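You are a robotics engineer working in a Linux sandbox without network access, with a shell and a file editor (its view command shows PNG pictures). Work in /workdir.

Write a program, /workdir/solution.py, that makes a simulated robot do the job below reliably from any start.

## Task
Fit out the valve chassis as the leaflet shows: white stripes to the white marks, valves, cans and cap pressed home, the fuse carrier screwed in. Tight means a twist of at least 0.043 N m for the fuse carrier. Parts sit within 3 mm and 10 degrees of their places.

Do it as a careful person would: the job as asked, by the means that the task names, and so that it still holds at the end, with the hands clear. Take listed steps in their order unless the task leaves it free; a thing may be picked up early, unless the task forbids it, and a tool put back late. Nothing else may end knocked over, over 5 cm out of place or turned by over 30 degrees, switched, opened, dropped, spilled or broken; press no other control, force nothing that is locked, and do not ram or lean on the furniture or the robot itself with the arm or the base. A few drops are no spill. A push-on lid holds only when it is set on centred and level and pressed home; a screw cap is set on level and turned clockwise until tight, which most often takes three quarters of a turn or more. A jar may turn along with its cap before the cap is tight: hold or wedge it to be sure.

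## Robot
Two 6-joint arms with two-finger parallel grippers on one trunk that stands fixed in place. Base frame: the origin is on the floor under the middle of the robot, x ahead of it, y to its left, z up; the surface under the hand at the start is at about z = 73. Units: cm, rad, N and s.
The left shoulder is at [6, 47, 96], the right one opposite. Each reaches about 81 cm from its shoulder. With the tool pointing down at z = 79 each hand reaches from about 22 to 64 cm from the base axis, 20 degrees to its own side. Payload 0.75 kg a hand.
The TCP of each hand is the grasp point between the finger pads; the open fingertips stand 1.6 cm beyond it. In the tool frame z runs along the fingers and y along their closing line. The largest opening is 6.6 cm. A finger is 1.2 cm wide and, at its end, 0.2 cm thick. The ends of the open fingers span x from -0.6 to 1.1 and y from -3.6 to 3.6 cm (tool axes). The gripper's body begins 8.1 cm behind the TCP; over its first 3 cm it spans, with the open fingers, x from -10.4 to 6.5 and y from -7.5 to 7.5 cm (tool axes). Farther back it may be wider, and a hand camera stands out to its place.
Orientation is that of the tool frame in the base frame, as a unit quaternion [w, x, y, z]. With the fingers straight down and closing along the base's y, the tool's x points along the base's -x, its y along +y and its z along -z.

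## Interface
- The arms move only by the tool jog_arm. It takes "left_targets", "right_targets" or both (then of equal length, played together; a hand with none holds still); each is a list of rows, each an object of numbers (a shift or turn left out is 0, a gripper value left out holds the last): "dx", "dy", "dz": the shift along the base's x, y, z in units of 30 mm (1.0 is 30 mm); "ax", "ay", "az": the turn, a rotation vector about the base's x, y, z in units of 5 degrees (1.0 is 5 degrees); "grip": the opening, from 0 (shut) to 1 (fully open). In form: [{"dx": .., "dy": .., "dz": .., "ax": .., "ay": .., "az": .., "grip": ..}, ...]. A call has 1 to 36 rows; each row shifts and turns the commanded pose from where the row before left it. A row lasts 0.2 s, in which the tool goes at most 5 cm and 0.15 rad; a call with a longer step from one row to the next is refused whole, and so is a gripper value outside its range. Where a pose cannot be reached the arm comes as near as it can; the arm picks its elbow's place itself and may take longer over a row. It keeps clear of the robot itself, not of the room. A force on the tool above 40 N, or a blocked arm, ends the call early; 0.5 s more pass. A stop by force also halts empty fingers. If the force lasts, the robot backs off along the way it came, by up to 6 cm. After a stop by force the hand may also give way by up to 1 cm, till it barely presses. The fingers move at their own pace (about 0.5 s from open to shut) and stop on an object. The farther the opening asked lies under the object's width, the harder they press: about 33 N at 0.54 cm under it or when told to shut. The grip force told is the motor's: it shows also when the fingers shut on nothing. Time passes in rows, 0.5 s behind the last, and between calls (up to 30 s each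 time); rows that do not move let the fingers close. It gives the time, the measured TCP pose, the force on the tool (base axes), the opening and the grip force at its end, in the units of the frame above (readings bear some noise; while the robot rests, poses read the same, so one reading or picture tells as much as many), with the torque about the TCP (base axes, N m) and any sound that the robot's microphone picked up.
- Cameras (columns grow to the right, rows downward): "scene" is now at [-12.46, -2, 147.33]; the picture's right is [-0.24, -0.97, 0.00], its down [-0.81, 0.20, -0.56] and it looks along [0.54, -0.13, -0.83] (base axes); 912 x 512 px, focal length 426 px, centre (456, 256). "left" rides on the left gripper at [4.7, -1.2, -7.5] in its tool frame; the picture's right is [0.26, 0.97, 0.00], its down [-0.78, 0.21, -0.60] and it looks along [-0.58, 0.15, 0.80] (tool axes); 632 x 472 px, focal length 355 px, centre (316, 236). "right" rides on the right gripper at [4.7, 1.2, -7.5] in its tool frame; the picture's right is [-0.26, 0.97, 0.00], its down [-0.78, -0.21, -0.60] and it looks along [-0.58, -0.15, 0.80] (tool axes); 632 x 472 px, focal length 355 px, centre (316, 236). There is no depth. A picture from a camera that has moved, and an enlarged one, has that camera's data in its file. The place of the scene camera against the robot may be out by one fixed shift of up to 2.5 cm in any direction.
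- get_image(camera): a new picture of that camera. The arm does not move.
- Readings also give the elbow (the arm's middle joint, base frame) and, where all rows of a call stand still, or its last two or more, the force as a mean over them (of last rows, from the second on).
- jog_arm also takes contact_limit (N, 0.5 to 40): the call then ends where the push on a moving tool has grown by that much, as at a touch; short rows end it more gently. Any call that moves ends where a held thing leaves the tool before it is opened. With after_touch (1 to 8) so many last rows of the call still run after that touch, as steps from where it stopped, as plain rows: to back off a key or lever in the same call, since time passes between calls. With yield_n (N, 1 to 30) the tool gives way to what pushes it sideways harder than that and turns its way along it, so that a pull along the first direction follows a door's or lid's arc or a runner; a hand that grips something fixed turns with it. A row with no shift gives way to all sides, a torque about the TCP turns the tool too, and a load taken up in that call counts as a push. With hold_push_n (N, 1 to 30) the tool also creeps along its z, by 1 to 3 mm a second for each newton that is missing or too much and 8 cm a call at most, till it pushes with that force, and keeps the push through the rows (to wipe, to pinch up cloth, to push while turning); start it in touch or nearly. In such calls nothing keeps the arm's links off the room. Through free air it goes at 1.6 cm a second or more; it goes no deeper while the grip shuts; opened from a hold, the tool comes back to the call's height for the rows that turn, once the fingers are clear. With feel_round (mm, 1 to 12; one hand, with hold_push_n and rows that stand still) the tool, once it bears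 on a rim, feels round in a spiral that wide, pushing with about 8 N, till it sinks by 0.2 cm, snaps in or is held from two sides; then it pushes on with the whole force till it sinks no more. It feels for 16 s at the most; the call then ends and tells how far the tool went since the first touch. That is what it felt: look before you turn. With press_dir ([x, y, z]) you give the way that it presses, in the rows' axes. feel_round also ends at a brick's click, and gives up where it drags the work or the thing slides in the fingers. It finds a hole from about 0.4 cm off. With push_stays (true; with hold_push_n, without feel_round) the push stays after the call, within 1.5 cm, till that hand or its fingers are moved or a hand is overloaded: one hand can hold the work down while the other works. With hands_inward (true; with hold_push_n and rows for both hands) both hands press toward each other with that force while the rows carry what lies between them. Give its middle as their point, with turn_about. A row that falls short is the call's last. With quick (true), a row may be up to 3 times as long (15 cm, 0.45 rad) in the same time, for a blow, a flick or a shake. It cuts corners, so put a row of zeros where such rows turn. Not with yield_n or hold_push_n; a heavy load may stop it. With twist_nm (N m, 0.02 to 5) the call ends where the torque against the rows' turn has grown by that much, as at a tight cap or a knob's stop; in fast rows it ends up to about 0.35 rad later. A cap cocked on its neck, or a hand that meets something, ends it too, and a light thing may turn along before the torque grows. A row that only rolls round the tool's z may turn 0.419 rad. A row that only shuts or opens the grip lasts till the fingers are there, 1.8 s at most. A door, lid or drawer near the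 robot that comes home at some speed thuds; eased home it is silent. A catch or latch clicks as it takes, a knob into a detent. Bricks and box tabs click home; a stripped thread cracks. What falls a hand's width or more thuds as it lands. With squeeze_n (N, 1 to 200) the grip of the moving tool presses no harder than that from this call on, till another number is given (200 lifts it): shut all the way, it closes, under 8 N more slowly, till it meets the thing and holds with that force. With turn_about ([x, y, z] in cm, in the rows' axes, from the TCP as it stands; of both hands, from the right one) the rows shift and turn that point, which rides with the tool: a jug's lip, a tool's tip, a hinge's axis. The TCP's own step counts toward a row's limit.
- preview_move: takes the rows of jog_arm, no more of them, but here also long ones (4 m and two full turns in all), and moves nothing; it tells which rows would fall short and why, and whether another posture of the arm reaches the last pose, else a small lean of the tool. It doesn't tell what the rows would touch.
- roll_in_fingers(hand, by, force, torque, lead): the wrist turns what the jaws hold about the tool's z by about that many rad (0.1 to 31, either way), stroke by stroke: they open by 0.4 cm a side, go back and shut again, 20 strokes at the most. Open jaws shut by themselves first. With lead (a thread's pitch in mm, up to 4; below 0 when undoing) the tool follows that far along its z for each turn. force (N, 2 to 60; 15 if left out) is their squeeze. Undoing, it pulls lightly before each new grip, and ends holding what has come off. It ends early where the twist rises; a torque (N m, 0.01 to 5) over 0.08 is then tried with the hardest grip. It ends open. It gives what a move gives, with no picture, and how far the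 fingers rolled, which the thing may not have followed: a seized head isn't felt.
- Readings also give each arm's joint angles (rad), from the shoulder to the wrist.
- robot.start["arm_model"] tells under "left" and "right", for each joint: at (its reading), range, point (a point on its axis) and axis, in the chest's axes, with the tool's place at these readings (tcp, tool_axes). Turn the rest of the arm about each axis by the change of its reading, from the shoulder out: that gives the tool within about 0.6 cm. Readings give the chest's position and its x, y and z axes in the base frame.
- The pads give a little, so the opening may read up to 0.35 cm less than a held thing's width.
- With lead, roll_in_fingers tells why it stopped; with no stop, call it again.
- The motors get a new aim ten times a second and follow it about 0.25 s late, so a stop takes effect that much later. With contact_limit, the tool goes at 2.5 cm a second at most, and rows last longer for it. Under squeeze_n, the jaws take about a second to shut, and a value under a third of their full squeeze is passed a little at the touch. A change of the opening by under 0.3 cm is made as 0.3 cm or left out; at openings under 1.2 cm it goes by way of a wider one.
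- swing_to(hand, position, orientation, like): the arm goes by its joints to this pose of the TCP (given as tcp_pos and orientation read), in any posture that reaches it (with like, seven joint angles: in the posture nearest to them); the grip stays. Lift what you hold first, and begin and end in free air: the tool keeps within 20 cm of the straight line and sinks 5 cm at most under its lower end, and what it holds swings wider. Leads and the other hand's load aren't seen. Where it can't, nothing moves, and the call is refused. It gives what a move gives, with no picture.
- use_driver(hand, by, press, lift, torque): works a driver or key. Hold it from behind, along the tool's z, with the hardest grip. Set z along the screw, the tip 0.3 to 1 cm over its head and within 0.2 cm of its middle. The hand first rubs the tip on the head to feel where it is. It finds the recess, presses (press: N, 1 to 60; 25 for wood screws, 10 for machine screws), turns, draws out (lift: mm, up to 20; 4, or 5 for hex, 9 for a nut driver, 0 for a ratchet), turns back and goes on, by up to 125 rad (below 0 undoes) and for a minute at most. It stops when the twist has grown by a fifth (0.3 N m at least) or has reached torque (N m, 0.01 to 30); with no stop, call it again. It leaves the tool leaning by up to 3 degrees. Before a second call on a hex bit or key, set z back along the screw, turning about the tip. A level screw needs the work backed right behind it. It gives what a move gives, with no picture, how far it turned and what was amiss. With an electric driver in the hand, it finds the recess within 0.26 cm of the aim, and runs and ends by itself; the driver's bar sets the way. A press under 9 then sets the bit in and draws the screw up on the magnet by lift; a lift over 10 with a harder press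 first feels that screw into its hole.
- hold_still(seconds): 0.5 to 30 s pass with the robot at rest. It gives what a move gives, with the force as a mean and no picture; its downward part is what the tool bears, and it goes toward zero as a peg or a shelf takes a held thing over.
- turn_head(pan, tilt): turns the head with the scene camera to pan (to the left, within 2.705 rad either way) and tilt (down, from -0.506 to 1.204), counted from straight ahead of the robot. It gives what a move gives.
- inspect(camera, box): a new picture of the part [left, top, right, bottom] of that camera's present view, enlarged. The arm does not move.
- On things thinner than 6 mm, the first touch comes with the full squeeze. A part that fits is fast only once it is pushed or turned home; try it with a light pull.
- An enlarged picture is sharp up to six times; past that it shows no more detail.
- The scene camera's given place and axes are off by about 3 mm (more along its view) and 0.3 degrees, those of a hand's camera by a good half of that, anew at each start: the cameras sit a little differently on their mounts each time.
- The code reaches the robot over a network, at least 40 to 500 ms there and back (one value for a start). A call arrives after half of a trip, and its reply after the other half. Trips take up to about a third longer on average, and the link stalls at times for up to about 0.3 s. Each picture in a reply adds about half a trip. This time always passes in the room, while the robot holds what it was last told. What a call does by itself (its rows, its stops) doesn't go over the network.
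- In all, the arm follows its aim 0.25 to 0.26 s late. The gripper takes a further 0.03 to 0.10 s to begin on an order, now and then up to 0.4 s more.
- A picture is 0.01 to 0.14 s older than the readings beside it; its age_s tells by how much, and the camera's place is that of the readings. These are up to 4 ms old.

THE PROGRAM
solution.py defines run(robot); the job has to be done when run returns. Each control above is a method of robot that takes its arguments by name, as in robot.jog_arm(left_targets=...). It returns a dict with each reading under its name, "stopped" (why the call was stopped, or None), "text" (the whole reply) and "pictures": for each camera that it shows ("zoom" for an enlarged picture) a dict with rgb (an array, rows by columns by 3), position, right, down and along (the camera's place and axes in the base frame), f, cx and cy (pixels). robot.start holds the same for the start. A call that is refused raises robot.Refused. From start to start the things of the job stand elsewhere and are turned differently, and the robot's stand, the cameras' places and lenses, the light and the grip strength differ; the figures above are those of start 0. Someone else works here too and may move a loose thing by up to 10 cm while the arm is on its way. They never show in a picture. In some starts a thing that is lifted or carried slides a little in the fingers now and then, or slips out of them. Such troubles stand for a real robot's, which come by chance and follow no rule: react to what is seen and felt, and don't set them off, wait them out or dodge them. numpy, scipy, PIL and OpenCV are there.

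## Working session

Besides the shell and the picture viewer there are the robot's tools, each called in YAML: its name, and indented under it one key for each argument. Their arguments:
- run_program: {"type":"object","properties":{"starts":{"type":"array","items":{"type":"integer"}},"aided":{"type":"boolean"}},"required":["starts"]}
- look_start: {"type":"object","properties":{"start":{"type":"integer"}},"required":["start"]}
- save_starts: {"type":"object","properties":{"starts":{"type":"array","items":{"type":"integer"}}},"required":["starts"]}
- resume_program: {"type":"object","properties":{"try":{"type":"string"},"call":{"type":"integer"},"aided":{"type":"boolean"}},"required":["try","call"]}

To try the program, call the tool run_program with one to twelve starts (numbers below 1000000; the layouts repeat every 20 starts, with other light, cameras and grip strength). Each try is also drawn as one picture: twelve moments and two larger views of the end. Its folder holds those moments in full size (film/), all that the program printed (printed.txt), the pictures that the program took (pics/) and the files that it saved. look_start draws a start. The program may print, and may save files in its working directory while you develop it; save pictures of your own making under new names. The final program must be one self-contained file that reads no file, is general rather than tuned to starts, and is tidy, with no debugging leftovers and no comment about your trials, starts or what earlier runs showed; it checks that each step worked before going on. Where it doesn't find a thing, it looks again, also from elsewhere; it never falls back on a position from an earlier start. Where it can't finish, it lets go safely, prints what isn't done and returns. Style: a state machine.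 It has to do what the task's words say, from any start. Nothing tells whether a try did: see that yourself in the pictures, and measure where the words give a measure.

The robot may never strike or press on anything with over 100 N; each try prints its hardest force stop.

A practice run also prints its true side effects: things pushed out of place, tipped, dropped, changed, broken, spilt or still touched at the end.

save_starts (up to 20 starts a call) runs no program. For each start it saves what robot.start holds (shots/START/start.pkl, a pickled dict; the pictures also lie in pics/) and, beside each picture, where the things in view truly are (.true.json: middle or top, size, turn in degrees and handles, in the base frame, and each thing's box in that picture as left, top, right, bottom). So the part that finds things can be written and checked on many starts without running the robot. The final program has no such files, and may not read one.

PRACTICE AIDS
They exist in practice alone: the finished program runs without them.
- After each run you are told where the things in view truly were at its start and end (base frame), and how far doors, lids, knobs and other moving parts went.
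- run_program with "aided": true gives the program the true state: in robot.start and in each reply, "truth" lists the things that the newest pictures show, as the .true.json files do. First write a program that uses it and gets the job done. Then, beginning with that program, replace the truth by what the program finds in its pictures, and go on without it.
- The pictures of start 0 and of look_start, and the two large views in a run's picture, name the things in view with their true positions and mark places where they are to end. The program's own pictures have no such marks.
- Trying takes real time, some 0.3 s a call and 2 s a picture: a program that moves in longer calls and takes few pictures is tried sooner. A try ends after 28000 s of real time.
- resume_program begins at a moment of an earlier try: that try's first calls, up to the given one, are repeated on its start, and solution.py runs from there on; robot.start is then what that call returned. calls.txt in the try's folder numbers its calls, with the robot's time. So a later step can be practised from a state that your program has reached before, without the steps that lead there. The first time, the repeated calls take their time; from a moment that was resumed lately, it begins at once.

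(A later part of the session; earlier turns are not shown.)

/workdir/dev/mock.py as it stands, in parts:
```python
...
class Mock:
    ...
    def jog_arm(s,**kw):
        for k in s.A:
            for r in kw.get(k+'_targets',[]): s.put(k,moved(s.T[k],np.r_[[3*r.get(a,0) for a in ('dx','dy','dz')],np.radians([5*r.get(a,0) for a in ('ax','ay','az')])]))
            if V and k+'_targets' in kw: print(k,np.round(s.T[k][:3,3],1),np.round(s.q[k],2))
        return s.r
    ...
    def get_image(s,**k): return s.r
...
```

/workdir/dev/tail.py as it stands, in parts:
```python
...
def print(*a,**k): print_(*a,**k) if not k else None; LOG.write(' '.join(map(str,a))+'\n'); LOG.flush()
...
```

run_program:
  starts: [24,49,37,42,46,25,27,28,30,32,33,34]
  aided: true

```text
start 24: the program ran to its end; ended at 114 s after 45 calls; force stops 0; side effects: none; picture: runs/019_start24/film.png
truly, at the start (base frame, cm): fuse carrier middle [44.0, -25.4, 75.3], turned 60.0 degrees; black valve middle [60.9, 15.2, 79.2], turned -111.0 degrees; green valve middle [58.3, 21.5, 78.4], turned -51.0 degrees; plug-in capacitor middle [49.6, -28.7, 78.3], turned -85.0 degrees; white top cap middle [41.1, 23.5, 73.8], turned 101.0 degrees; red valve middle [48.0, 16.5, 77.6], turned -71.0 degrees; red valve middle [51.8, 22.2, 77.6], turned -136.0 degrees; red valve middle [54.5, 15.9, 77.6], turned -86.0 degrees; screening can middle [35.2, -27.3, 77.7], turned 60.0 degrees; screening can middle [41.0, -30.6, 77.7], turned 60.0 degrees; screening can middle [46.8, -34.0, 77.7], turned 60.0 degrees; brown valve middle [38.4, -22.2, 78.1], turned -150.0 degrees; small valve stand middle [42.5, -28.0, 74.2], turned -120.0 degrees; valve chassis middle [52.3, -3.0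, 76.7], turned -90.0 degrees; valve stand middle [54.8, 18.9, 74.2], turned -96.0 degrees
truly, at the end (base frame, cm): fuse carrier middle [44.0, -25.4, 75.3], turned 60.0 degrees; black valve middle [60.9, 15.2, 79.2], turned -111.0 degrees; green valve middle [58.3, 21.5, 78.4], turned -51.0 degrees; plug-in capacitor middle [49.6, -28.7, 78.3], turned -85.0 degrees; white top cap middle [41.1, 23.5, 73.8], turned 101.0 degrees; red valve middle [48.0, 16.5, 77.6], turned -71.0 degrees; red valve middle [51.8, 22.2, 77.6], turned -136.0 degrees; red valve middle [54.5, 15.9, 77.6], turned -86.0 degrees; screening can middle [35.2, -27.3, 77.7], turned 60.0 degrees; screening can middle [41.0, -30.6, 77.7], turned 60.0 degrees; screening can middle [46.8, -34.0, 77.7], turned 60.0 degrees; brown valve middle [38.4, -22.2, 78.1], turned -150.0 degrees; small valve stand middle [42.5, -28.0, 74.2], turned -120.0 degrees; scrap tray middle [51.8, 49.0, 74.2], turned -90.0 degrees; new winding middle [47.8, 61.0, 74.7], turned 90.0 degrees; burnt winding middle [57.8, 61.0, 74.7], turned 90.0 degrees
Setback: the white cap was not found.
Setback: the white cap was not found.
Setback: the white cap was not found.
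Setback: the white cap was not found.

start 49: the program ran to its end; ended at 903 s after 507 calls; force stops 0; side effects: none; picture: runs/019_start49/film.png
truly, at the start (base frame, cm): fuse carrier middle [57.1, -25.9, 75.3], turned 121.0 degrees; black valve middle [55.3, 16.4, 79.2], turned -114.0 degrees; green valve middle [53.1, 22.8, 78.4], turned -54.0 degrees; plug-in capacitor middle [62.7, -22.5, 78.3], turned -24.0 degrees; white top cap middle [42.6, 32.0, 73.8], turned 90.0 degrees; red valve middle [42.5, 18.4, 77.6], turned -74.0 degrees; red valve middle [46.6, 23.9, 77.6], turned -139.0 degrees; red valve middle [48.9, 17.4, 77.6], turned -89.0 degrees; screening can middle [54.5, -34.5, 77.7], turned 121.0 degrees; screening can middle [60.2, -31.0, 77.7], turned 121.0 degrees; screening can middle [65.9, -27.6, 77.7], turned 121.0 degrees; brown valve middle [51.5, -29.3, 78.1], turned -89.0 degrees; valve stand middle [49.4, 20.4, 74.2], turned -99.0 degrees; valve chassis middle [52.3, -3.0, 76.7], turned -90.0 degrees; small valve stand middle [58.7, -28.5, 74.2], turned -59.0 degrees
truly, at the end (base frame, cm): fuse carrier middle [52.1, -9.6, 78.2], turned -159.0 degrees; black valve middle [56.5, 6.8, 81.8], turned -90.0 degrees; green valve middle [56.5, 0.6, 80.9], turned -91.0 degrees; plug-in capacitor middle [56.5, -5.6, 80.8], turned -90.0 degrees; white top cap middle [56.5, 6.8, 87.1], turned 94.0 degrees; red valve middle [48.3, -5.6, 80.1], turned -90.0 degrees; red valve middle [48.3, 0.6, 80.1], turned -90.0 degrees; red valve middle [48.3, 6.8, 80.1], turned -90.0 degrees; screening can middle [48.3, 6.8, 80.3], turned 145.0 degrees; screening can middle [48.3, 0.6, 80.3], turned 177.0 degrees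; screening can middle [48.3, -5.6, 80.3], turned 148.0 degrees; brown valve middle [48.3, -12.2, 80.6], turned -89.0 degrees; scrap tray middle [51.8, 49.0, 74.2], turned -90.0 degrees; new winding middle [47.8, 61.0, 74.7], turned 90.0 degrees; valve stand middle [49.3, 20.3, 74.2], turned -98.0 degrees; small valve stand middle [58.7, -28.5, 74.2], turned -59.0 degrees

start 37: the program ran to its end; ended at 958 s after 518 calls; force stops 0; side effects: none; picture: runs/019_start37/film.png
truly, at the start (base frame, cm): fuse carrier middle [59.8, -26.5, 75.3], turned 105.0 degrees; black valve middle [64.5, 18.1, 79.2], turned -102.0 degrees; green valve middle [60.9, 23.9, 78.4], turned -42.0 degrees; plug-in capacitor middle [66.1, -24.8, 78.3], turned -40.0 degrees; white top cap middle [39.9, 20.9, 73.8], turned 95.0 degrees; red valve middle [51.5, 17.3, 77.6], turned -62.0 degrees; red valve middle [54.3, 23.5, 77.6], turned -127.0 degrees; red valve middle [58.0, 17.7, 77.6], turned -77.0 degrees; screening can middle [54.9, -34.0, 77.7], turned 105.0 degrees; screening can middle [61.4, -32.3, 77.7], turned 105.0 degrees; screening can middle [67.9, -30.6, 77.7], turned 105.0 degrees; brown valve middle [53.6, -28.2, 78.1], turned -105.0 degrees; small valve stand middle [60.6, -29.4, 74.2], turned -75.0 degrees; valve chassis middle [52.3, -3.0, 76.7], turned -90.0 degrees
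truly, at the end (base frame, cm): fuse carrier middle [52.1, -9.6, 78.2], turned -94.0 degrees; black valve middle [56.5, 6.8, 81.8], turned -90.0 degrees; green valve middle [56.5, 0.6, 80.9], turned -90.0 degrees; plug-in capacitor middle [56.5, -5.6, 80.8], turned -92.0 degrees; white top cap middle [56.5, 6.8, 87.1], turned 113.0 degrees; red valve middle [48.3, -5.6, 80.1], turned -91.0 degrees; red valve middle [48.3, 0.6, 80.1], turned -91.0 degrees; red valve middle [48.3, 6.8, 80.1], turned -90.0 degrees; screening can middle [48.3, 6.8, 80.3], turned 130.0 degrees; screening can middle [48.3, 0.6, 80.3], turned 165.0 degrees; screening can middle [48.3, -5.6, 80.3], turned 137.0 degrees; brown valve middle [48.3, -12.2, 80.6], turned -89.0 degrees; scrap tray middle [51.8, 49.0, 74.2], turned -90.0 degrees; new winding middle [47.8, 61.0, 74.7], turned 90.0 degrees; small valve stand middle [60.6, -29.4, 74.2], turned -75.0 degrees; burnt winding middle [57.8, 61.0, 74.7], turned 90.0 degrees

start 42: the program ran to its end; ended at 976 s after 514 calls; force stops 0; side effects: none; picture: runs/019_start42/film.png
truly, at the start (base frame, cm): fuse carrier middle [50.5, -23.6, 75.3], turned 89.0 degrees; black valve middle [57.2, 15.6, 79.2], turned -110.0 degrees; green valve middle [54.5, 21.9, 78.4], turned -50.0 degrees; plug-in capacitor middle [57.0, -23.7, 78.3], turned -56.0 degrees; white top cap middle [53.2, 29.3, 73.8], turned 117.0 degrees; red valve middle [44.2, 16.7, 77.6], turned -70.0 degrees; red valve middle [47.9, 22.4, 77.6], turned -135.0 degrees; red valve middle [50.7, 16.2, 77.6], turned -85.0 degrees; screening can middle [43.7, -29.5, 77.7], turned 89.0 degrees; screening can middle [50.4, -29.6, 77.7], turned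 89.0 degrees; screening can middle [57.1, -29.7, 77.7], turned 89.0 degrees; brown valve middle [44.0, -23.5, 78.1], turned -121.0 degrees; small valve stand middle [50.4, -26.6, 74.2], turned -91.0 degrees; valve stand middle [50.9, 19.1, 74.2], turned -95.0 degrees; valve chassis middle [52.3, -3.0, 76.7], turned -90.0 degrees
truly, at the end (base frame, cm): fuse carrier middle [52.1, -9.6, 78.2], turned 41.0 degrees; black valve middle [56.5, 6.8, 81.8], turned -91.0 degrees; green valve middle [56.5, 0.6, 80.9], turned -90.0 degrees; plug-in capacitor middle [56.5, -5.6, 80.8], turned -90.0 degrees; white top cap middle [56.5, 6.8, 87.1], turned 109.0 degrees; red valve middle [48.3, -5.6, 80.1], turned -90.0 degrees; red valve middle [48.3, 0.6, 80.1], turned -90.0 degrees; red valve middle [48.3, 6.8, 80.1], turned -90.0 degrees; screening can middle [48.3, 6.8, 80.3], turned 114.0 degrees; screening can middle [48.3, 0.6, 80.3], turned 143.0 degrees; screening can middle [48.3, -5.6, 80.3], turned 117.0 degrees; brown valve middle [48.3, -12.2, 80.6], turned -89.0 degrees; scrap tray middle [51.8, 49.0, 74.2], turned -90.0 degrees; new winding middle [47.8, 61.0, 74.7], turned 90.0 degrees; small valve stand middle [50.4, -26.6, 74.2], turned -91.0 degrees; valve stand middle [50.9, 19.2, 74.2], turned -95.0 degrees

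start 46: the program ran to its end; ended at 856 s after 496 calls; force stops 0; side effects: none; picture: runs/019_start46/film.png
truly, at the start (base frame, cm): fuse carrier middle [57.1, -23.7, 75.3], turned 105.0 degrees; black valve middle [50.5, 17.3, 79.2], turned -111.0 degrees; green valve middle [47.9, 23.6, 78.4], turned -51.0 degrees; plug-in capacitor middle [63.3, -22.0, 78.3], turned -40.0 degrees; white top cap middle [50.8, 32.8, 73.8], turned 90.0 degrees; red valve middle [37.6, 18.6, 77.6], turned -71.0 degrees; red valve middle [41.4, 24.2, 77.6], turned -136.0 degrees; red valve middle [44.0, 17.9, 77.6], turned -86.0 degrees; screening can middle [52.2, -31.3, 77.7], turned 105.0 degrees; screening can middle [58.7, -29.5, 77.7], turned 105.0 degrees; screening can middle [65.1, -27.7, 77.7], turned 105.0 degrees; brown valve middle [50.8, -25.4, 78.1], turned -105.0 degrees; valve stand middle [44.3, 20.9, 74.2], turned -96.0 degrees; small valve stand middle [57.9, -26.6, 74.2], turned -75.0 degrees; valve chassis middle [52.3, -3.0, 76.7], turned -90.0 degrees
truly, at the end (base frame, cm): fuse carrier middle [52.1, -9.6, 78.2], turned 47.0 degrees; black valve middle [56.5, 6.8, 81.8], turned -90.0 degrees; green valve middle [56.5, 0.6, 80.9], turned -91.0 degrees; plug-in capacitor middle [56.5, -5.6, 80.8], turned -91.0 degrees; white top cap middle [56.5, 6.8, 87.1], turned 79.0 degrees; red valve middle [48.3, -5.6, 80.1], turned -90.0 degrees; red valve middle [48.3, 0.6, 80.1], turned -90.0 degrees; red valve middle [48.3, 6.8, 80.1], turned -91.0 degrees; screening can middle [48.3, 6.8, 80.3], turned 129.0 degrees; screening can middle [48.3, 0.6, 80.3], turned 171.0 degrees; screening can middle [48.3, -5.6, 80.3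], turned 131.0 degrees; brown valve middle [48.3, -12.2, 80.6], turned -90.0 degrees; scrap tray middle [51.8, 49.0, 74.2], turned -90.0 degrees; new winding middle [47.8, 61.0, 74.7], turned 90.0 degrees; valve stand middle [44.5, 20.9, 74.2], turned -96.0 degrees; small valve stand middle [57.8, -26.6, 74.2], turned -74.0 degrees

start 25: the program ran to its end; ended at 1034 s after 559 calls; force stops 0; side effects: none; picture: runs/019_start25/film.png
truly, at the start (base frame, cm): fuse carrier middle [47.7, -22.8, 75.3], turned 89.0 degrees; black valve middle [49.9, 18.0, 79.2], turned -101.0 degrees; green valve middle [46.3, 23.8, 78.4], turned -41.0 degrees; plug-in capacitor middle [54.2, -22.9, 78.3], turned -56.0 degrees; white top cap middle [47.7, 32.2, 73.8], turned 59.0 degrees; red valve middle [36.9, 17.2, 77.6], turned -61.0 degrees; red valve middle [39.7, 23.4, 77.6], turned -126.0 degrees; red valve middle [43.4, 17.6, 77.6], turned -76.0 degrees; screening can middle [41.0, -28.8, 77.7], turned 89.0 degrees; screening can middle [47.7, -28.8, 77.7], turned 89.0 degrees; screening can middle [54.4, -28.9, 77.7], turned 89.0 degrees; brown valve middle [41.2, -22.8, 78.1], turned -121.0 degrees; small valve stand middle [47.7, -25.8, 74.2], turned -91.0 degrees; valve stand middle [43.2, 20.6, 74.2], turned -86.0 degrees; valve chassis middle [52.3, -3.0, 76.7], turned -90.0 degrees; leaflet middle [73.3, -6.4, 86.3], turned -87.0 degrees
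truly, at the end (base frame, cm): fuse carrier middle [52.1, -9.6, 78.2], turned 32.0 degrees; black valve middle [56.5, 6.8, 81.8], turned -90.0 degrees; green valve middle [56.5, 0.6, 80.9], turned -89.0 degrees; plug-in capacitor middle [56.5, -5.6, 80.8], turned -90.0 degrees; white top cap middle [56.5, 6.8, 87.1], turned 40.0 degrees; red valve middle [48.3, -5.6, 80.1], turned -90.0 degrees; red valve middle [48.3, 0.6, 80.1], turned -92.0 degrees; red valve middle [48.3, 6.8, 80.1], turned -90.0 degrees; screening can middle [48.3, 6.8, 80.3], turned 103.0 degrees; screening can middle [48.3, 0.6, 80.3], turned 153.0 degrees; screening can middle [48.3, -5.6, 80.3], turned 113.0 degrees; brown valve middle [48.3, -12.2, 80.6], turned -89.0 degrees; scrap tray middle [51.8, 49.0, 74.2], turned -90.0 degrees; small valve stand middle [47.7, -25.8, 74.2], turned -91.0 degrees; new winding middle [47.8, 61.0, 74.7], turned 90.0 degrees; valve stand middle [43.2, 20.6, 74.2], turned -86.0 degrees
Setback: there is no room to take the white cap to its place.
Setback: there is no room to take the white cap to its place.

start 27: the program ran to its end; ended at 164 s after 63 calls; force stops 0; side effects: vc fuse is still touched; picture: runs/019_start27/film.png
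truly, at the start (base frame, cm): fuse carrier middle [50.3, -25.9, 75.3], turned 75.0 degrees; black valve middle [57.4, 17.1, 79.2], turned -98.0 degrees; green valve middle [53.5, 22.6, 78.4], turned -38.0 degrees; plug-in capacitor middle [56.6, -27.6, 78.3], turned -70.0 degrees; white top cap middle [57.6, 33.9, 73.8], turned 115.0 degrees; red valve middle [44.5, 15.4, 77.6], turned -58.0 degrees; red valve middle [46.9, 21.8, 77.6], turned -123.0 degrees; red valve middle [51.0, 16.3, 77.6], turned -73.0 degrees; screening can middle [42.3, -30.0, 77.7], turned 75.0 degrees; screening can middle [48.8, -31.7, 77.7], turned 75.0 degrees; screening can middle [55.3, -33.4, 77.7], turned 75.0 degrees; brown valve middle [44.0, -24.3, 78.1], turned -135.0 degrees; small valve stand middle [49.6, -28.8, 74.2], turned -105.0 degrees; valve chassis middle [52.3, -3.0, 76.7], turned -90.0 degrees; valve stand middle [50.6, 19.2, 74.2], turned -83.0 degrees
truly, at the end (base frame, cm): fuse carrier middle [51.8, -9.7, 81.1], turned 39.0 degrees; black valve middle [57.4, 17.1, 79.2], turned -98.0 degrees; green valve middle [53.5, 22.6, 78.4], turned -38.0 degrees; plug-in capacitor middle [56.6, -27.6, 78.3], turned -70.0 degrees; white top cap middle [57.6, 33.9, 73.8], turned 115.0 degrees; red valve middle [44.5, 15.4, 77.6], turned -58.0 degrees; red valve middle [46.9, 21.8, 77.6], turned -123.0 degrees; red valve middle [51.0, 16.3, 77.6], turned -73.0 degrees; screening can middle [42.3, -30.0, 77.7], turned 75.0 degrees; screening can middle [48.8, -31.7, 77.7], turned 75.0 degrees; screening can middle [55.3, -33.4, 77.7], turned 75.0 degrees; brown valve middle [44.0, -24.3, 78.1], turned -135.0 degrees; valve chassis middle [52.3, -3.0, 76.7], turned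 -90.0 degrees; small valve stand middle [49.6, -28.8, 74.2], turned -105.0 degrees; leaflet middle [76.6, 5.3, 86.3], turned -93.0 degrees; valve stand middle [50.6, 19.2, 74.2], turned -83.0 degrees
Setback: a pose is out of the right arm's reach.
Setback: the white cap was not found.
Setback: the white cap was not found.
Setback: a pose is out of the right arm's reach.

start 28: the program ran to its end; ended at 145 s after 65 calls; force stops 0; side effects: none; picture: runs/019_start28/film.png
truly, at the start (base frame, cm): fuse carrier middle [52.6, -24.9, 75.3], turned 63.0 degrees; black valve middle [64.8, 15.4, 79.2], turned -112.0 degrees; green valve middle [62.3, 21.8, 78.4], turned -52.0 degrees; plug-in capacitor middle [58.4, -27.8, 78.3], turned -82.0 degrees; white top cap middle [57.1, 33.6, 73.8], turned 86.0 degrees; red valve middle [51.9, 16.9, 77.6], turned -72.0 degrees; red valve middle [55.8, 22.5, 77.6], turned -137.0 degrees; red valve middle [58.3, 16.2, 77.6], turned -87.0 degrees; screening can middle [43.9, -27.2, 77.7], turned 63.0 degrees; screening can middle [49.9, -30.2, 77.7], turned 63.0 degrees; screening can middle [55.9, -33.3, 77.7], turned 63.0 degrees; brown valve middle [46.8, -21.9, 78.1], turned -147.0 degrees; valve chassis middle [52.3, -3.0, 76.7], turned -90.0 degrees; small valve stand middle [51.3, -27.5, 74.2], turned -117.0 degrees; valve stand middle [58.7, 19.2, 74.2], turned -97.0 degrees
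truly, at the end (base frame, cm): fuse carrier middle [66.9, 1.6, 74.1], turned 3.0 degrees; black valve middle [64.8, 15.4, 79.2], turned -112.0 degrees; green valve middle [62.3, 21.8, 78.4], turned -52.0 degrees; plug-in capacitor middle [58.3, -27.8, 78.3], turned -82.0 degrees; white top cap middle [57.1, 33.6, 73.8], turned 86.0 degrees; red valve middle [51.9, 16.9, 77.6], turned -72.0 degrees; red valve middle [55.8, 22.5, 77.6], turned -137.0 degrees; red valve middle [58.3, 16.2, 77.6], turned -87.0 degrees; screening can middle [43.8, -27.3, 77.7], turned 63.0 degrees; screening can middle [49.8, -30.3, 77.7], turned 63.0 degrees; screening can middle [55.8, -33.3, 77.7], turned 63.0 degrees; brown valve middle [46.7, -22.0, 78.1], turned -147.0 degrees; scrap tray middle [51.8, 49.0, 74.2], turned -90.0 degrees; new winding middle [47.8, 61.0, 74.7], turned 90.0 degrees; small valve stand middle [51.2, -27.6, 74.2], turned -117.0 degrees; burnt winding middle [57.8, 61.0, 74.7], turned 90.0 degrees
Setback: the jaws missed the fuse carrier.

start 30: the program ran to its end; ended at 927 s after 540 calls; force stops 0; side effects: none; picture: runs/019_start30/film.png
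truly, at the start (base frame, cm): fuse carrier middle [55.7, -25.0, 75.3], turned 83.0 degrees; black valve middle [64.2, 15.1, 79.2], turned -114.0 degrees; green valve middle [61.9, 21.5, 78.4], turned -54.0 degrees; plug-in capacitor middle [62.1, -25.8, 78.3], turned -62.0 degrees; white top cap middle [59.9, 31.2, 73.8], turned 71.0 degrees; red valve middle [51.3, 17.1, 77.6], turned -74.0 degrees; red valve middle [55.4, 22.5, 77.6], turned -139.0 degrees; red valve middle [57.8, 16.1, 77.6], turned -89.0 degrees; screening can middle [48.3, -30.2, 77.7], turned 83.0 degrees; screening can middle [55.0, -31.0, 77.7], turned 83.0 degrees; screening can middle [61.6, -31.7, 77.7], turned 83.0 degrees; brown valve middle [49.2, -24.3, 78.1], turned -127.0 degrees; small valve stand middle [55.3, -28.0, 74.2], turned -97.0 degrees; valve chassis middle [52.3, -3.0, 76.7], turned -90.0 degrees; valve stand middle [58.2, 19.0, 74.2], turned -99.0 degrees
truly, at the end (base frame, cm): fuse carrier middle [52.1, -9.6, 78.2], turned -103.0 degrees; black valve middle [56.5, 6.8, 81.8], turned -89.0 degrees; green valve middle [56.5, 0.6, 80.9], turned -90.0 degrees; plug-in capacitor middle [56.5, -5.6, 80.8], turned -89.0 degrees; white top cap middle [56.5, 6.8, 87.1], turned 49.0 degrees; red valve middle [48.3, -5.6, 80.1], turned -90.0 degrees; red valve middle [48.3, 0.6, 80.1], turned -90.0 degrees; red valve middle [48.3, 6.8, 80.1], turned -90.0 degrees; screening can middle [48.3, 6.8, 80.3], turned 102.0 degrees; screening can middle [48.3, 0.6, 80.3], turned 138.0 degrees; screening can middle [48.3, -5.6, 80.3], turned 114.0 degrees; brown valve middle [48.3, -12.2, 80.6], turned -90.0 degrees; scrap tray middle [51.8, 49.0, 74.2], turned -90.0 degrees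; new winding middle [47.8, 61.0, 74.7], turned 90.0 degrees; small valve stand middle [55.3, -28.0, 74.2], turned -97.0 degrees; valve stand middle [58.1, 19.1, 74.2], turned -98.0 degrees

start 32: the program ran to its end; ended at 158 s after 70 calls; force stops 0; side effects: none; picture: runs/019_start32/film.png
truly, at the start (base frame, cm): fuse carrier middle [51.7, -23.8, 75.3], turned 107.0 degrees; black valve middle [53.2, 14.9, 79.2], turned -112.0 degrees; green valve middle [50.7, 21.2, 78.4], turned -52.0 degrees; plug-in capacitor middle [57.9, -21.9, 78.3], turned -38.0 degrees; white top cap middle [41.6, 31.3, 73.8], turned 108.0 degrees; red valve middle [40.3, 16.4, 77.6], turned -72.0 degrees; red valve middle [44.2, 22.0, 77.6], turned -137.0 degrees; red valve middle [46.7, 15.7, 77.6], turned -87.0 degrees; screening can middle [47.1, -31.5, 77.7], turned 107.0 degrees; screening can middle [53.5, -29.6, 77.7], turned 107.0 degrees; screening can middle [59.9, -27.6, 77.7], turned 107.0 degrees; brown valve middle [45.5, -25.7, 78.1], turned -103.0 degrees; valve stand middle [47.1, 18.6, 74.2], turned -97.0 degrees; valve chassis middle [52.3, -3.0, 76.7], turned -90.0 degrees; small valve stand middle [52.6, -26.7, 74.2], turned -73.0 degrees
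truly, at the end (base frame, cm): fuse carrier middle [58.0, -9.6, 77.5], turned 93.0 degrees; black valve middle [53.2, 14.9, 79.2], turned -112.0 degrees; green valve middle [50.7, 21.2, 78.4], turned -52.0 degrees; plug-in capacitor middle [57.9, -21.9, 78.3], turned -38.0 degrees; white top cap middle [41.6, 31.3, 73.8], turned 108.0 degrees; red valve middle [40.3, 16.4, 77.6], turned -72.0 degrees; red valve middle [44.2, 22.0, 77.6], turned -137.0 degrees; red valve middle [46.7, 15.7, 77.6], turned -87.0 degrees; screening can middle [47.0, -31.6, 77.7], turned 107.0 degrees; screening can middle [53.4, -29.6, 77.7], turned 107.0 degrees; screening can middle [59.8, -27.6, 77.7], turned 107.0 degrees; brown valve middle [45.4, -25.8, 78.1], turned -103.0 degrees; scrap tray middle [51.8, 49.0, 74.2], turned -90.0 degrees; new winding middle [47.8, 61.0, 74.7], turned 90.0 degrees; small valve stand middle [52.5, -26.7, 74.2], turned -73.0 degrees; valve stand middle [47.1, 18.6, 74.2], turned -97.0 degrees
Setback: the jaws missed the fuse carrier.

start 33: the program ran to its end; ended at 934 s after 557 calls; force stops 0; side effects: none; picture: runs/019_start33/film.png
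truly, at the start (base frame, cm): fuse carrier middle [53.4, -26.4, 75.3], turned 77.0 degrees; black valve middle [52.0, 14.9, 79.2], turned -117.0 degrees; green valve middle [50.1, 21.5, 78.4], turned -57.0 degrees; plug-in capacitor middle [59.7, -27.8, 78.3], turned -68.0 degrees; white top cap middle [63.2, 30.2, 73.8], turned 63.0 degrees; red valve middle [39.3, 17.7, 77.6], turned -77.0 degrees; red valve middle [43.7, 22.9, 77.6], turned -142.0 degrees; red valve middle [45.7, 16.3, 77.6], turned -92.0 degrees; screening can middle [45.5, -30.7, 77.7], turned 77.0 degrees; screening can middle [52.0, -32.2, 77.7], turned 77.0 degrees; screening can middle [58.5, -33.7, 77.7], turned 77.0 degrees; brown valve middle [47.0, -24.9, 78.1], turned -133.0 degrees; small valve stand middle [52.7, -29.3, 74.2], turned -103.0 degrees; valve chassis middle [52.3, -3.0, 76.7], turned -90.0 degrees; valve stand middle [46.3, 19.2, 74.2], turned -102.0 degrees
truly, at the end (base frame, cm): fuse carrier middle [52.1, -9.6, 78.2], turned 45.0 degrees; black valve middle [56.5, 6.8, 81.8], turned -90.0 degrees; green valve middle [56.5, 0.6, 80.9], turned -90.0 degrees; plug-in capacitor middle [56.5, -5.6, 80.8], turned -91.0 degrees; white top cap middle [56.5, 6.8, 87.1], turned 39.0 degrees; red valve middle [48.3, -5.6, 80.1], turned -90.0 degrees; red valve middle [48.3, 0.6, 80.1], turned -90.0 degrees; red valve middle [48.3, 6.8, 80.1], turned -90.0 degrees; screening can middle [48.3, 6.8, 80.3], turned 98.0 degrees; screening can middle [48.3, 0.6, 80.3], turned 134.0 degrees; screening can middle [48.3, -5.6, 80.3], turned 108.0 degrees; brown valve middle [48.3, -12.2, 80.6], turned -89.0 degrees; scrap tray middle [51.8, 49.0, 74.2], turned -90.0 degrees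; new winding middle [47.8, 61.0, 74.7], turned 90.0 degrees; small valve stand middle [52.7, -29.3, 74.2], turned -103.0 degrees; valve stand middle [46.2, 19.3, 74.2], turned -102.0 degrees

start 34: the program ran to its end; ended at 136 s after 62 calls; force stops 0; side effects: none; picture: runs/019_start34/film.png
truly, at the start (base frame, cm): fuse carrier middle [52.5, -24.6, 75.3], turned 102.0 degrees; black valve middle [64.1, 16.6, 79.2], turned -113.0 degrees; green valve middle [61.8, 23.0, 78.4], turned -53.0 degrees; plug-in capacitor middle [58.8, -23.3, 78.3], turned -43.0 degrees; white top cap middle [43.4, 28.2, 73.8], turned 128.0 degrees; red valve middle [51.3, 18.4, 77.6], turned -73.0 degrees; red valve middle [55.3, 23.9, 77.6], turned -138.0 degrees; red valve middle [57.7, 17.5, 77.6], turned -88.0 degrees; screening can middle [47.1, -31.8, 77.7], turned 102.0 degrees; screening can middle [53.7, -30.5, 77.7], turned 102.0 degrees; screening can middle [60.2, -29.1, 77.7], turned 102.0 degrees; brown valve middle [46.1, -25.9, 78.1], turned -108.0 degrees; small valve stand middle [53.1, -27.5, 74.2], turned -78.0 degrees; valve chassis middle [52.3, -3.0, 76.7], turned -90.0 degrees
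truly, at the end (base frame, cm): fuse carrier middle [52.1, -9.6, 78.5], turned 35.0 degrees; black valve middle [64.1, 16.6, 79.2], turned -113.0 degrees; green valve middle [61.8, 23.0, 78.4], turned -53.0 degrees; plug-in capacitor middle [58.9, -23.3, 78.3], turned -43.0 degrees; white top cap middle [43.4, 28.2, 73.8], turned 128.0 degrees; red valve middle [51.3, 18.4, 77.6], turned -73.0 degrees; red valve middle [55.3, 23.9, 77.6], turned -138.0 degrees; red valve middle [57.7, 17.5, 77.6], turned -88.0 degrees; screening can middle [47.1, -31.8, 77.7], turned 102.0 degrees; screening can middle [53.7, -30.4, 77.7], turned 102.0 degrees; screening can middle [60.3, -29.1, 77.7], turned 102.0 degrees; brown valve middle [46.1, -25.9, 78.1], turned -108.0 degrees; scrap tray middle [51.8, 49.0, 74.2], turned -90.0 degrees; new winding middle [47.8, 61.0, 74.7], turned 90.0 degrees; small valve stand middle [53.1, -27.5, 74.2], turned -78.0 degrees; burnt winding middle [57.8, 61.0, 74.7], turned 90.0 degrees
Setback: a pose is out of the right arm's reach.
```

```bash
cd /workdir; grep -h MOVED runs/019*/log.txt; for s in 28 32 34 27; do echo == $s; tail -n +14 runs/019_start$s/log.txt | grep -v find | cut -c1-150 | head -26; done; grep -h "^cal \|END" runs/019*/log.txt
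```

```text
== 28
approach fuse carrier #38 t=87 [33.87 -41.73 97.93] F [1 -0 2] op 6.6
   plan 1.98 grip 3.3 h65 t4 h39 t4
   close  [0.77, 0.6] moved [-0.05 -0.04 -0.15] [-0.1 0.1 0.1] est-true [-0.06 0.00 -0.11] yaw -0 tilt 0.1/0
take fuse carrier #40 t=96 [52.65 -25.51 85.15] F [0 -0 -0] op 3.6
   settle 3 [-0.05 -0.02 -0.18] [0 -0 -1]
align fuse carrier #49 t=114 [52.03 -9.74 82.96] F [3 2 0] op 2.05
   held  [1.0, 0.4] moved [-0.04 0.09 -0.06] [0.1 -0.0 -0.0] est-true [0.01 0.08 -0.14] yaw 0 tilt 0.1/0
   chassis  [0.93] [-0.00 0.02 -0.00] 0.0 est-true [0.02 0.05 -0.14] yaw 0 tilt 0.1/0
insert fuse carrier #50 t=114 [52.08 -9.74 82.94] F [3 2 0] op 2.05
   settle 1 [-0.01 -0.03 0.08] [-3 -2 0]
   lower 4 [-0.05 0.03 0.14] [1 1 1]
screw fuse carrier #56 t=125 [52.22 -9.86 80.40] F [1 1 1] op 2.05
   let_go [-0.02 -0.02 -0.03] F was [1 1 1] est-true [-16.19 -14.00 3.89] yaw -0 tilt 0.0/94
Setback: the jaws missed the fuse carrier.
recover fuse carrier #59 t=132 [52.37 -9.86 80.04] F [2 1 -1] op 0.0
survey fuse carrier #62 t=139 [52.24 -9.76 94.31] F [4 3 2] op 3.0
right 7 [0.64 0.43 -0.40 -2.23 0.06 -2.71] [-0.04 0.08 0.06] [-3 -37 -14 -3 -8 -1 3 -10 4 6 4 3]
left 7 [-0.76 -0.25 0.02 2.52 -0.10 2.90] [0.19 -0.07 -0.28] [-5 -41 -15 -5 -10 -4 2 -6 1 5 3 4]
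cal [0.3 0.3 0.3 0.3 0.3 0.4 0.4 0.4 0.5 0.5 0.5 0.5 0.5 0.5]
END 12 left; chassis [52.53 -3.23 76.42] calls 65 t 145.0 cpu 28
== 32
approach fuse carrier #38 t=88 [34.00 -42.03 97.85] F [0 0 1] op 6.59
   plan 2.36 grip 3.3 h107 t0 h39 t0
   close  [0.68, 0.67] moved [-0.01 -0.06 -0.14] [0.0 0.0 0.3] est-true [-0.09 -0.06 -0.06] yaw -0 tilt 0.1/0
take fuse carrier #40 t=98 [51.69 -23.81 85.37] F [1 1 -0] op 3.58
   settle 1 [-0.07 -0.03 -0.11] [-1 -0 -1]
align fuse carrier #47 t=115 [52.08 -9.66 83.18] F [2 1 -1] op 2.05
   held  [0.96, 0.64] moved [-0.02 0.07 -0.04] [0.1 -0.0 0.0] est-true [0.04 0.07 -0.15] yaw -0 tilt 0.2/0
   chassis  [0.93] [0.04 0.00 -0.01] -0.0 est-true [-0.00 0.07 -0.14] yaw -0 tilt 0.2/0
insert fuse carrier #48 t=115 [52.08 -9.64 83.13] F [2 1 -1] op 2.05
   settle 4 [-0.02 -0.04 -0.16] [0 -0 -1]
   lower 7 [-0.03 -0.10 0.06] [6 5 -1]
screw fuse carrier #60 t=135 [52.14 -9.91 80.32] F [6 5 -1] op 2.05
   let_go [0.05 0.09 0.41] F was [6 5 -1] est-true [-5.92 0.00 0.99] yaw 0 tilt 0.0/90
   settle 1 [0.03 -0.05 -0.17] [-1 -2 -0]
Setback: the jaws missed the fuse carrier.
recover fuse carrier #64 t=144 [52.28 -9.74 80.36] F [-1 -1 -0] op 0.0
survey fuse carrier #67 t=151 [52.39 -9.69 94.87] F [3 2 1] op 3.01
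right 7 [-0.10 0.10 -0.06 -0.21 0.36 -3.74] [0.05 0.13 -0.14] [-6 -42 -16 -2 -5 -0 2 -8 5 4 2 4]
left 7 [0.95 0.13 -0.12 -1.88 -1.41 0.95] [0.03 0.07 -0.04] [-2 -37 -15 -7 -7 -3 4 -4 -1 3 7 5]
cal [0.2 0.3 0.3 0.3 0.4 0.4 0.5 0.5 0.5 0.5 0.5 0.5 0.5 0.5]
END 12 left; chassis [52.33 -3.15 76.42] calls 70 t 157.7 cpu 28
== 34
approach fuse carrier #38 t=85 [34.02 -42.23 97.94] F [0 -0 1] op 6.6
   plan 2.99 grip 3.3 h106 t4 h39 t4
   close  [0.81, 0.83] moved [-0.05 -0.02 -0.12] [-0.1 -0.1 0.2] est-true [0.07 0.02 -0.06] yaw -0 tilt 0.1/0
take fuse carrier #40 t=96 [53.19 -24.61 85.33] F [-2 -1 0] op 3.61
   settle 2 [0.02 0.08 -0.02] [-1 0 -0]
align fuse carrier #48 t=112 [52.54 -9.02 82.81] F [4 3 -0] op 2.05
   held  [0.81, 0.77] moved [0.05 0.01 0.01] [0.0 -0.0 0.0] est-true [0.02 0.03 -0.17] yaw -0 tilt 0.2/0
   chassis  [0.96] [0.05 0.01 -0.00] 0.1 est-true [-0.01 0.01 -0.16] yaw -0 tilt 0.2/0
insert fuse carrier #49 t=112 [52.55 -9.02 82.75] F [4 3 -0] op 2.05
   settle 1 [-0.00 0.04 0.02] [-1 -1 -1]
   lower 5 [-0.02 0.01 0.02] [4 3 -0]
screw fuse carrier #56 t=124 [52.51 -9.03 80.32] F [4 3 -0] op 2.05
   let_go [0.05 -0.17 -0.27] F was [4 3 -0] est-true [0.07 -0.00 -0.01] yaw -0 tilt 0.0/0
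Setback: a pose is out of the right arm's reach.
recover fuse carrier #57 t=125 [52.56 -9.20 80.05] F [3 3 -1] op 3.06
survey fuse carrier #59 t=130 [52.54 -9.32 93.00] F [-1 -1 -1] op 3.06
right 7 [-0.44 -0.15 0.09 2.77 -1.47 -1.47] [-0.05 -0.07 -0.27] [-2 -45 -3 -3 -13 -2 2 -18 14 4 -4 6]
left 7 [-0.83 -0.17 0.49 0.05 0.65 1.69] [0.05 0.00 0.30] [-2 -37 -15 -3 -6 -2 2 -6 -0 3 8 3]
cal [0.2 0.3 0.3 0.4 0.4 0.4 0.4 0.4 0.4 0.4 0.4 0.5 0.5 0.5]
END 12 left; chassis [52.60 -2.48 76.42] calls 62 t 135.9 cpu 28
== 27
approach fuse carrier #38 t=96 [33.94 -42.38 97.89] F [0 0 1] op 6.6
   plan 2.43 grip 3.3 h75 t4 h39 t4
   close  [0.76, 0.71] moved [0.11 -0.06 -0.09] [-0.1 0.0 0.1] est-true [0.09 -0.04 0.01] yaw -0 tilt 0.1/0
take fuse carrier #40 t=107 [51.03 -26.12 85.26] F [-1 -0 -0] op 3.6
   settle 1 [-0.02 0.07 0.01] [1 0 0]
align fuse carrier #47 t=123 [52.91 -9.29 83.20] F [1 0 0] op 2.05
   held  [0.76, 1.0] moved [0.47 0.22 -0.04] [8.2 -10.2 0.0] est-true [0.24 0.07 -0.21] yaw 0 tilt 13.0/0
   chassis  [0.93] [0.04 0.02 -0.00] 0.1 est-true [0.21 0.05 -0.20] yaw 0 tilt 13.0/0
   held  [1.0, 0.86] moved [-0.02 -0.00 0.02] [-0.1 0.1 -0.0] est-true [0.20 0.09 -0.18] yaw 0 tilt 11.4/2
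   chassis  [0.95] [0.05 0.05 -0.00] -0.0 est-true [0.14 0.05 -0.18] yaw 0 tilt 11.4/2
insert fuse carrier #50 t=126 [53.03 -9.08 83.21] F [-2 -2 -0] op 2.05
Setback: a pose is out of the right arm's reach.
recover fuse carrier #50 t=126 [53.03 -9.08 83.21] F [-2 -2 -0] op 2.05
survey fuse carrier #52 t=132 [53.11 -9.14 95.00] F [-1 -1 -1] op 2.05
Setback: the white cap was not found.
recover fuse carrier #55 t=138 [33.93 -42.11 97.90] F [-0 0 1] op 2.05
survey fuse carrier #55 t=138 [33.93 -42.11 97.90] F [-0 0 1] op 2.05
Setback: the white cap was not found.
recover fuse carrier #58 t=145 [33.93 -42.11 97.90] F [-0 0 1] op 2.05
survey fuse carrier #58 t=145 [33.93 -42.11 97.90] F [-0 0 1] op 2.05
align fuse carrier #62 t=163 [52.89 -9.29 82.92] F [3 1 -0] op 2.05
   held  [0.96, 0.88] moved [-0.01 -0.01 0.00] [-0.0 0.0 -0.0] est-true [0.37 0.29 -0.16] yaw 0 tilt 9.9/3
   chassis  [0.91] [0.20 0.22 -0.04] 0.1 est-true [0.18 0.07 -0.12] yaw 0 tilt 9.9/3
insert fuse carrier #63 t=163 [52.86 -9.31 82.88] F [3 1 -0] op 2.05
Setback: a pose is out of the right arm's reach.
right 7 [-0.41 0.13 -0.29 1.57 -2.26 4.99] [-0.02 0.02 -0.03] [-2 -41 -21 -5 -5 -2 1 -3 -0 4 5 6]
cal [0.4 0.4 0.4 0.4 0.4 0.4 0.4 0.5 0.5 0.5 0.5 0.5 0.6 0.5]
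END 12 left; chassis [52.66 -2.88 76.42] calls 45 t 113.2 cpu 38
cal [0.2 0.3 0.3 0.3 0.3 0.3 0.4 0.4 0.4 0.4 0.4 0.4 0.5 0.5]
END 0 left; chassis [52.61 -2.88 76.45] calls 559 t 1034.1 cpu 54
cal [0.3 0.4 0.4 0.5 0.5 0.5 0.6 0.5 0.5 0.5 0.5 0.5 0.6 0.6]
END 12 left; chassis [53.26 -2.76 76.38] calls 63 t 163.3 cpu 39
cal [0.3 0.3 0.3 0.3 0.3 0.4 0.4 0.4 0.5 0.5 0.5 0.5 0.5 0.5]
END 12 left; chassis [52.53 -3.23 76.42] calls 65 t 145.0 cpu 28
cal [0.2 0.3 0.3 0.3 0.3 0.4 0.5 0.5 0.5 0.5 0.6 0.6 0.6 0.6]
END 0 left; chassis [52.14 -2.49 76.50] calls 540 t 927.4 cpu 43
cal [0.2 0.3 0.3 0.3 0.4 0.4 0.5 0.5 0.5 0.5 0.5 0.5 0.5 0.5]
END 12 left; chassis [52.33 -3.15 76.42] calls 70 t 157.7 cpu 28
cal [0.2 0.4 0.4 0.4 0.4 0.4 0.4 0.5 0.5 0.6 0.6 0.6 0.6 0.6]
END 0 left; chassis [52.36 -2.88 76.50] calls 557 t 934.2 cpu 44
cal [0.2 0.3 0.3 0.4 0.4 0.4 0.4 0.4 0.4 0.4 0.4 0.5 0.5 0.5]
END 12 left; chassis [52.60 -2.48 76.42] calls 62 t 135.9 cpu 28
cal [0.3 0.3 0.3 0.4 0.4 0.4 0.4 0.4 0.4 0.4 0.4 0.4 0.5 0.5]
END 0 left; chassis [52.04 -4.01 76.42] calls 518 t 958.3 cpu 41
cal [0.3 0.3 0.3 0.3 0.4 0.4 0.4 0.4 0.4 0.4 0.4 0.4 0.5 0.5]
END 0 left; chassis [51.77 -3.19 76.38] calls 514 t 975.6 cpu 41
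cal [0.5 0.6 0.5 0.5 0.5 0.5 0.5 0.6 0.6 0.6 0.6 0.6 0.6 0.6]
END 0 left; chassis [52.51 -3.46 76.49] calls 496 t 855.6 cpu 42
cal [0.5 0.4 0.4 0.4 0.4 0.6 0.6 0.6 0.6 0.6 0.6 0.6 0.6 0.6]
END 0 left; chassis [52.30 -2.75 76.44] calls 507 t 902.9 cpu 43
```

```bash
cd /workdir && grep -H "find white" runs/019*/log.txt | cut -c10- | cut -c1-80; grep -h -A3 "^screw" runs/019_start{49,37,42,46,25,30,33}/log.txt | grep -v "^--" | cut -c1-120 | head -0;  sed -n '/^insert fuse/,/^withdraw/p' runs/019_start{49,25}/log.txt | cut -c1-100
```

```text
start24/log.txt:   find white cap 0.57 [43.17 24.56 73.00] 0
start24/log.txt:   find white cap 0.00 [40.43 -31.54 73.00] 0
start24/log.txt:   find white cap 0.00 [40.43 -31.50 73.00] 0
start24/log.txt:   find white cap 0.00 [40.12 -31.33 73.00] 0
start24/log.txt:   find white cap 0.00 [40.50 -31.22 73.00] 0
start25/log.txt:   find white cap 0.63 [48.45 31.14 73.00] -0
start25/log.txt:   find white cap 0.58 [60.96 -14.71 73.00] 0
start25/log.txt:   find white cap 0.56 [60.93 -14.78 73.00] -0
start25/log.txt:   find white cap 0.61 [47.85 32.23 73.00] -0
start27/log.txt:   find white cap 0.75 [56.19 35.15 73.00] 0
start27/log.txt:   find white cap 0.72 [58.36 34.04 73.00] 0
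start27/log.txt:   find white cap 0.00 [62.73 -29.62 73.00] -0
start27/log.txt:   find white cap 0.00 [62.50 -29.50 73.00] 0
start27/log.txt:   find white cap 0.76 [58.32 33.86 73.00] -0
start28/log.txt:   find white cap 0.72 [58.75 35.00 73.00] -0
start28/log.txt:   find white cap 0.72 [57.37 33.35 73.00] -0
start28/log.txt:   find white cap 0.70 [57.37 33.35 73.00] -0
start30/log.txt:   find white cap 0.76 [58.20 30.74 73.00] -0
start30/log.txt:   find white cap 0.76 [59.52 31.92 73.00] -0
start32/log.txt:   find white cap 0.73 [40.41 30.58 73.00] 0
start32/log.txt:   find white cap 0.67 [41.74 31.21 73.00] 0
start32/log.txt:   find white cap 0.69 [41.75 31.22 73.00] 0
start33/log.txt:   find white cap 0.77 [64.56 31.17 73.00] -0
start33/log.txt:   find white cap 0.75 [63.23 30.38 73.00] 0
start34/log.txt:   find white cap 0.67 [51.98 6.35 73.00] -0
start34/log.txt:   find white cap 0.61 [58.83 7.09 73.00] -0
start34/log.txt:   find white cap 0.62 [60.97 -14.28 73.00] -0
start37/log.txt:   find white cap 0.61 [41.74 21.01 73.00] 0
start37/log.txt:   find white cap 0.58 [39.96 20.09 73.00] 0
start42/log.txt:   find white cap 0.58 [54.10 31.36 73.00] -0
start42/log.txt:   find white cap 0.56 [52.76 29.18 73.00] -0
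start46/log.txt:   find white cap 0.74 [50.53 35.43 73.00] 0
start46/log.txt:   find white cap 0.68 [51.22 32.54 73.00] 0
start49/log.txt:   find white cap 0.63 [42.09 30.41 73.00] 0
start49/log.txt:   find white cap 0.66 [42.56 32.31 73.00] 0
insert fuse carrier #49 t=111 [52.06 -9.08 83.61] F [2 2 0] op 2.05
   settle 2 [0.01 0.04 0.10] [-2 -2 -1]
   lower 4 [-0.08 0.05 0.00] [5 5 -1]
screw fuse carrier #56 t=122 [52.09 -9.20 80.58] F [5 5 -1] op 2.05
   let_go [-0.01 0.01 0.05] F was [5 5 -1] est-true [0.01 -0.00 -0.01] yaw 0 tilt 0.0/0
   roll 2.4 [52.13 -9.30 80.38] [-3 -1 1] -0.02
   roll -2.4 [52.22 -9.22 80.60] [-1 -1 -0] 0.03
   roll 2.4 [52.17 -9.30 80.66] [-6 -5 1] -0.02
   roll -2.4 [52.38 -9.08 81.14] [1 1 -0] -0.01
   settle 3 [0.05 0.08 0.15] [-3 -3 -1]
   roll 2.4 [52.31 -9.40 80.35] [-0 -0 0] 0.01
   roll -2.4 [52.51 -9.16 81.01] [-4 -4 1] -0.01
   settle 1 [0.07 -0.03 0.11] [-0 -1 0]
   roll 2.4 [52.01 -9.23 80.02] [-4 -4 -3] -0.06
   roll -2.4 [52.21 -9.23 80.39] [3 3 -0] 0.00
   roll 2.4 [52.19 -9.33 80.46] [0 1 6] -0.05
   roll -2.4 [52.26 -9.23 80.44] [3 3 -0] 0.02
    ! 84 jog_arm stopped in row 4 (right hand): the torque grew by the amount asked; the commanded p
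   roll 2.4 [52.11 -9.29 80.53] [-2 -2 0] 0.12
    ! 85 jog_arm stopped in row 3 (right hand): the torque grew by the amount asked; the commanded p
   roll 0.9 [52.10 -9.29 80.55] [-0 -1 0] 0.11
withdraw fuse carrier #86 t=195 [52.09 -9.29 80.57] F [-2 -2 -0] op 3.01
insert fuse carrier #48 t=111 [52.43 -9.35 83.11] F [4 3 -0] op 2.05
   settle 1 [0.01 0.01 -0.04] [2 2 0]
   lower 6 [0.07 0.06 0.07] [-4 -3 0]
screw fuse carrier #56 t=124 [52.63 -9.45 80.50] F [-4 -3 0] op 2.05
   let_go [-0.15 0.05 0.00] F was [-4 -3 0] est-true [0.05 -0.00 -0.01] yaw -0 tilt 0.0/0
   settle 4 [0.07 -0.01 0.32] [-2 0 0]
   roll 2.4 [52.54 -9.44 80.54] [-2 -4 0] -0.02
   roll -2.4 [52.63 -9.40 80.71] [-0 1 -0] 0.00
   settle 3 [0.05 -0.06 0.03] [4 3 -0]
   roll 2.4 [52.61 -9.52 80.43] [-1 -1 2] -0.06
   roll -2.4 [52.63 -9.39 80.53] [-2 -1 -0] -0.03
   roll 2.4 [52.67 -9.55 80.42] [3 2 4] -0.06
   roll -2.4 [52.61 -9.41 80.78] [0 0 0] -0.02
   settle 4 [-0.12 0.05 -0.12] [-3 -3 -1]
   roll 2.4 [52.51 -9.49 80.17] [4 1 0] -0.01
   roll -2.4 [52.49 -9.51 80.16] [0 -1 -0] 0.02
   roll 2.4 [52.51 -9.44 80.62] [-4 -3 -1] -0.04
   roll -2.4 [52.68 -9.33 81.08] [-0 -0 1] 0.02
   settle 4 [-0.25 -0.01 -0.18] [-3 -3 0]
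    ! 95 jog_arm stopped in row 3 (right hand): the torque grew by the amount asked; the commanded p
   roll 2.4 [52.46 -9.43 80.25] [-2 -2 0] 0.09
    ! 96 jog_arm stopped in row 3 (right hand): the torque grew by the amount asked; the commanded p
   roll 0.9 [52.50 -9.42 80.30] [-4 -2 -0] 0.06
withdraw fuse carrier #97 t=221 [52.52 -9.46 80.12] F [1 1 -1] op 3.0
```

```bash
cd /workdir && sed -n 49,59p runs/019_start28/calls.txt; sed -n 47,62p runs/019_start32/calls.txt; cp solution.py /tmp/sol_keep.py; cat > solution.py <<'EOF'
import numpy as np
def run(robot):
    def show(tag,r):
        t=[t for t in r.get('truth',[]) if t['name']=='fuse carrier']
        print(tag,r['right_tcp_pos'],r['right_force'],r['right_torque'],r['right_opening'],t and (t[0]['centre'],t[0]['yaw'],t[0]['tilt']),[l for l in r['text'].splitlines() if l.startswith('heard')])
    show('start',robot.start)
    show('pic',robot.get_image(camera='right'))
    for g in (0.3,0.36,0.42,0.46):
        show('grip %.2f'%g,robot.jog_arm(right_targets=[dict(grip=g)]))
    show('pic',robot.get_image(camera='right'))
EOF
```

```text
49 114.5 s jog_arm
50 114.7 s get_image
51 117.0 s jog_arm
52 118.7 s jog_arm
53 120.2 s jog_arm
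54 121.8 s jog_arm
55 123.3 s jog_arm
56 124.8 s jog_arm
57 125.8 s jog_arm
58 129.6 s jog_arm
59 132.1 s jog_arm
47 114.7 s jog_arm
48 114.9 s get_image
49 117.1 s jog_arm
50 119.0 s jog_arm
51 120.8 s jog_arm
52 122.5 s jog_arm
53 124.2 s jog_arm
54 125.8 s jog_arm
55 127.4 s jog_arm
56 129.0 s jog_arm
57 130.5 s jog_arm
58 132.0 s jog_arm
59 133.6 s jog_arm
60 135.1 s jog_arm
61 136.2 s jog_arm
62 139.9 s jog_arm
```

resume_program:
  try: "019_start28"
  call: 56
  aided: true

```text
start 28: the program crashed; ended at 125 s after 1 calls; force stops 0; side effects: vc fuse is still touched; vc fuse does not stay where it was left; picture: runs/020_start28/film.png
truly, at the start (base frame, cm): fuse carrier middle [52.6, -24.9, 75.3], turned 63.0 degrees; black valve middle [64.8, 15.4, 79.2], turned -112.0 degrees; green valve middle [62.3, 21.8, 78.4], turned -52.0 degrees; plug-in capacitor middle [58.4, -27.8, 78.3], turned -82.0 degrees; white top cap middle [57.1, 33.6, 73.8], turned 86.0 degrees; red valve middle [51.9, 16.9, 77.6], turned -72.0 degrees; red valve middle [55.8, 22.5, 77.6], turned -137.0 degrees; red valve middle [58.3, 16.2, 77.6], turned -87.0 degrees; screening can middle [43.9, -27.2, 77.7], turned 63.0 degrees; screening can middle [49.9, -30.2, 77.7], turned 63.0 degrees; screening can middle [55.9, -33.3, 77.7], turned 63.0 degrees; brown valve middle [46.8, -21.9, 78.1], turned -147.0 degrees; valve chassis middle [52.3, -3.0, 76.7], turned -90.0 degrees; small valve stand middle [51.3, -27.5, 74.2], turned -117.0 degrees; valve stand middle [58.7, 19.2, 74.2], turned -97.0 degrees
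truly, at the end (base frame, cm): fuse carrier middle [52.0, -9.6, 78.8], turned 36.0 degrees; black valve middle [64.8, 15.4, 79.2], turned -112.0 degrees; green valve middle [62.3, 21.8, 78.4], turned -52.0 degrees; plug-in capacitor middle [58.3, -27.8, 78.3], turned -82.0 degrees; white top cap middle [57.1, 33.6, 73.8], turned 86.0 degrees; red valve middle [51.9, 16.9, 77.6], turned -72.0 degrees; red valve middle [55.8, 22.5, 77.6], turned -137.0 degrees; red valve middle [58.3, 16.2, 77.6], turned -87.0 degrees; screening can middle [43.8, -27.3, 77.7], turned 63.0 degrees; screening can middle [49.8, -30.3, 77.7], turned 63.0 degrees; screening can middle [55.8, -33.3, 77.7], turned 63.0 degrees; brown valve middle [46.7, -22.0, 78.1], turned -147.0 degrees; valve chassis middle [52.3, -3.0, 76.7], turned -90.0 degrees; small valve stand middle [51.2, -27.6, 74.2], turned -117.0 degrees; valve stand middle [58.7, 19.2, 74.2], turned -97.0 degrees; scrap tray middle [51.8, 49.0, 74.2], turned -90.0 degrees
start [52.11, -9.81, 80.68] [1.3, 1.0, 1.3] [-0.07, 0.03, 0.02] 2.05 ([52.0, -9.6, 78.8], 36.0, 0) []
Traceback (most recent call last):
  File "solution.py", line 7, in run
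    show('pic',robot.get_image(camera='right'))
    ~~~~^^^^^^^^^^^^^^^^^^^^^^^^^^^^^^^^^^^^^^^
  File "solution.py", line 5, in show
    print(tag,r['right_tcp_pos'],r['right_force'],r['right_torque'],r['right_opening'],t and (t[0]['centre'],t[0]['yaw'],t[0]['tilt']),[l for l in r['text'].splitlines() if l.startswith('heard')])
              ~^^^^^^^^^^^^^^^^^
KeyError: 'right_tcp_pos'
```

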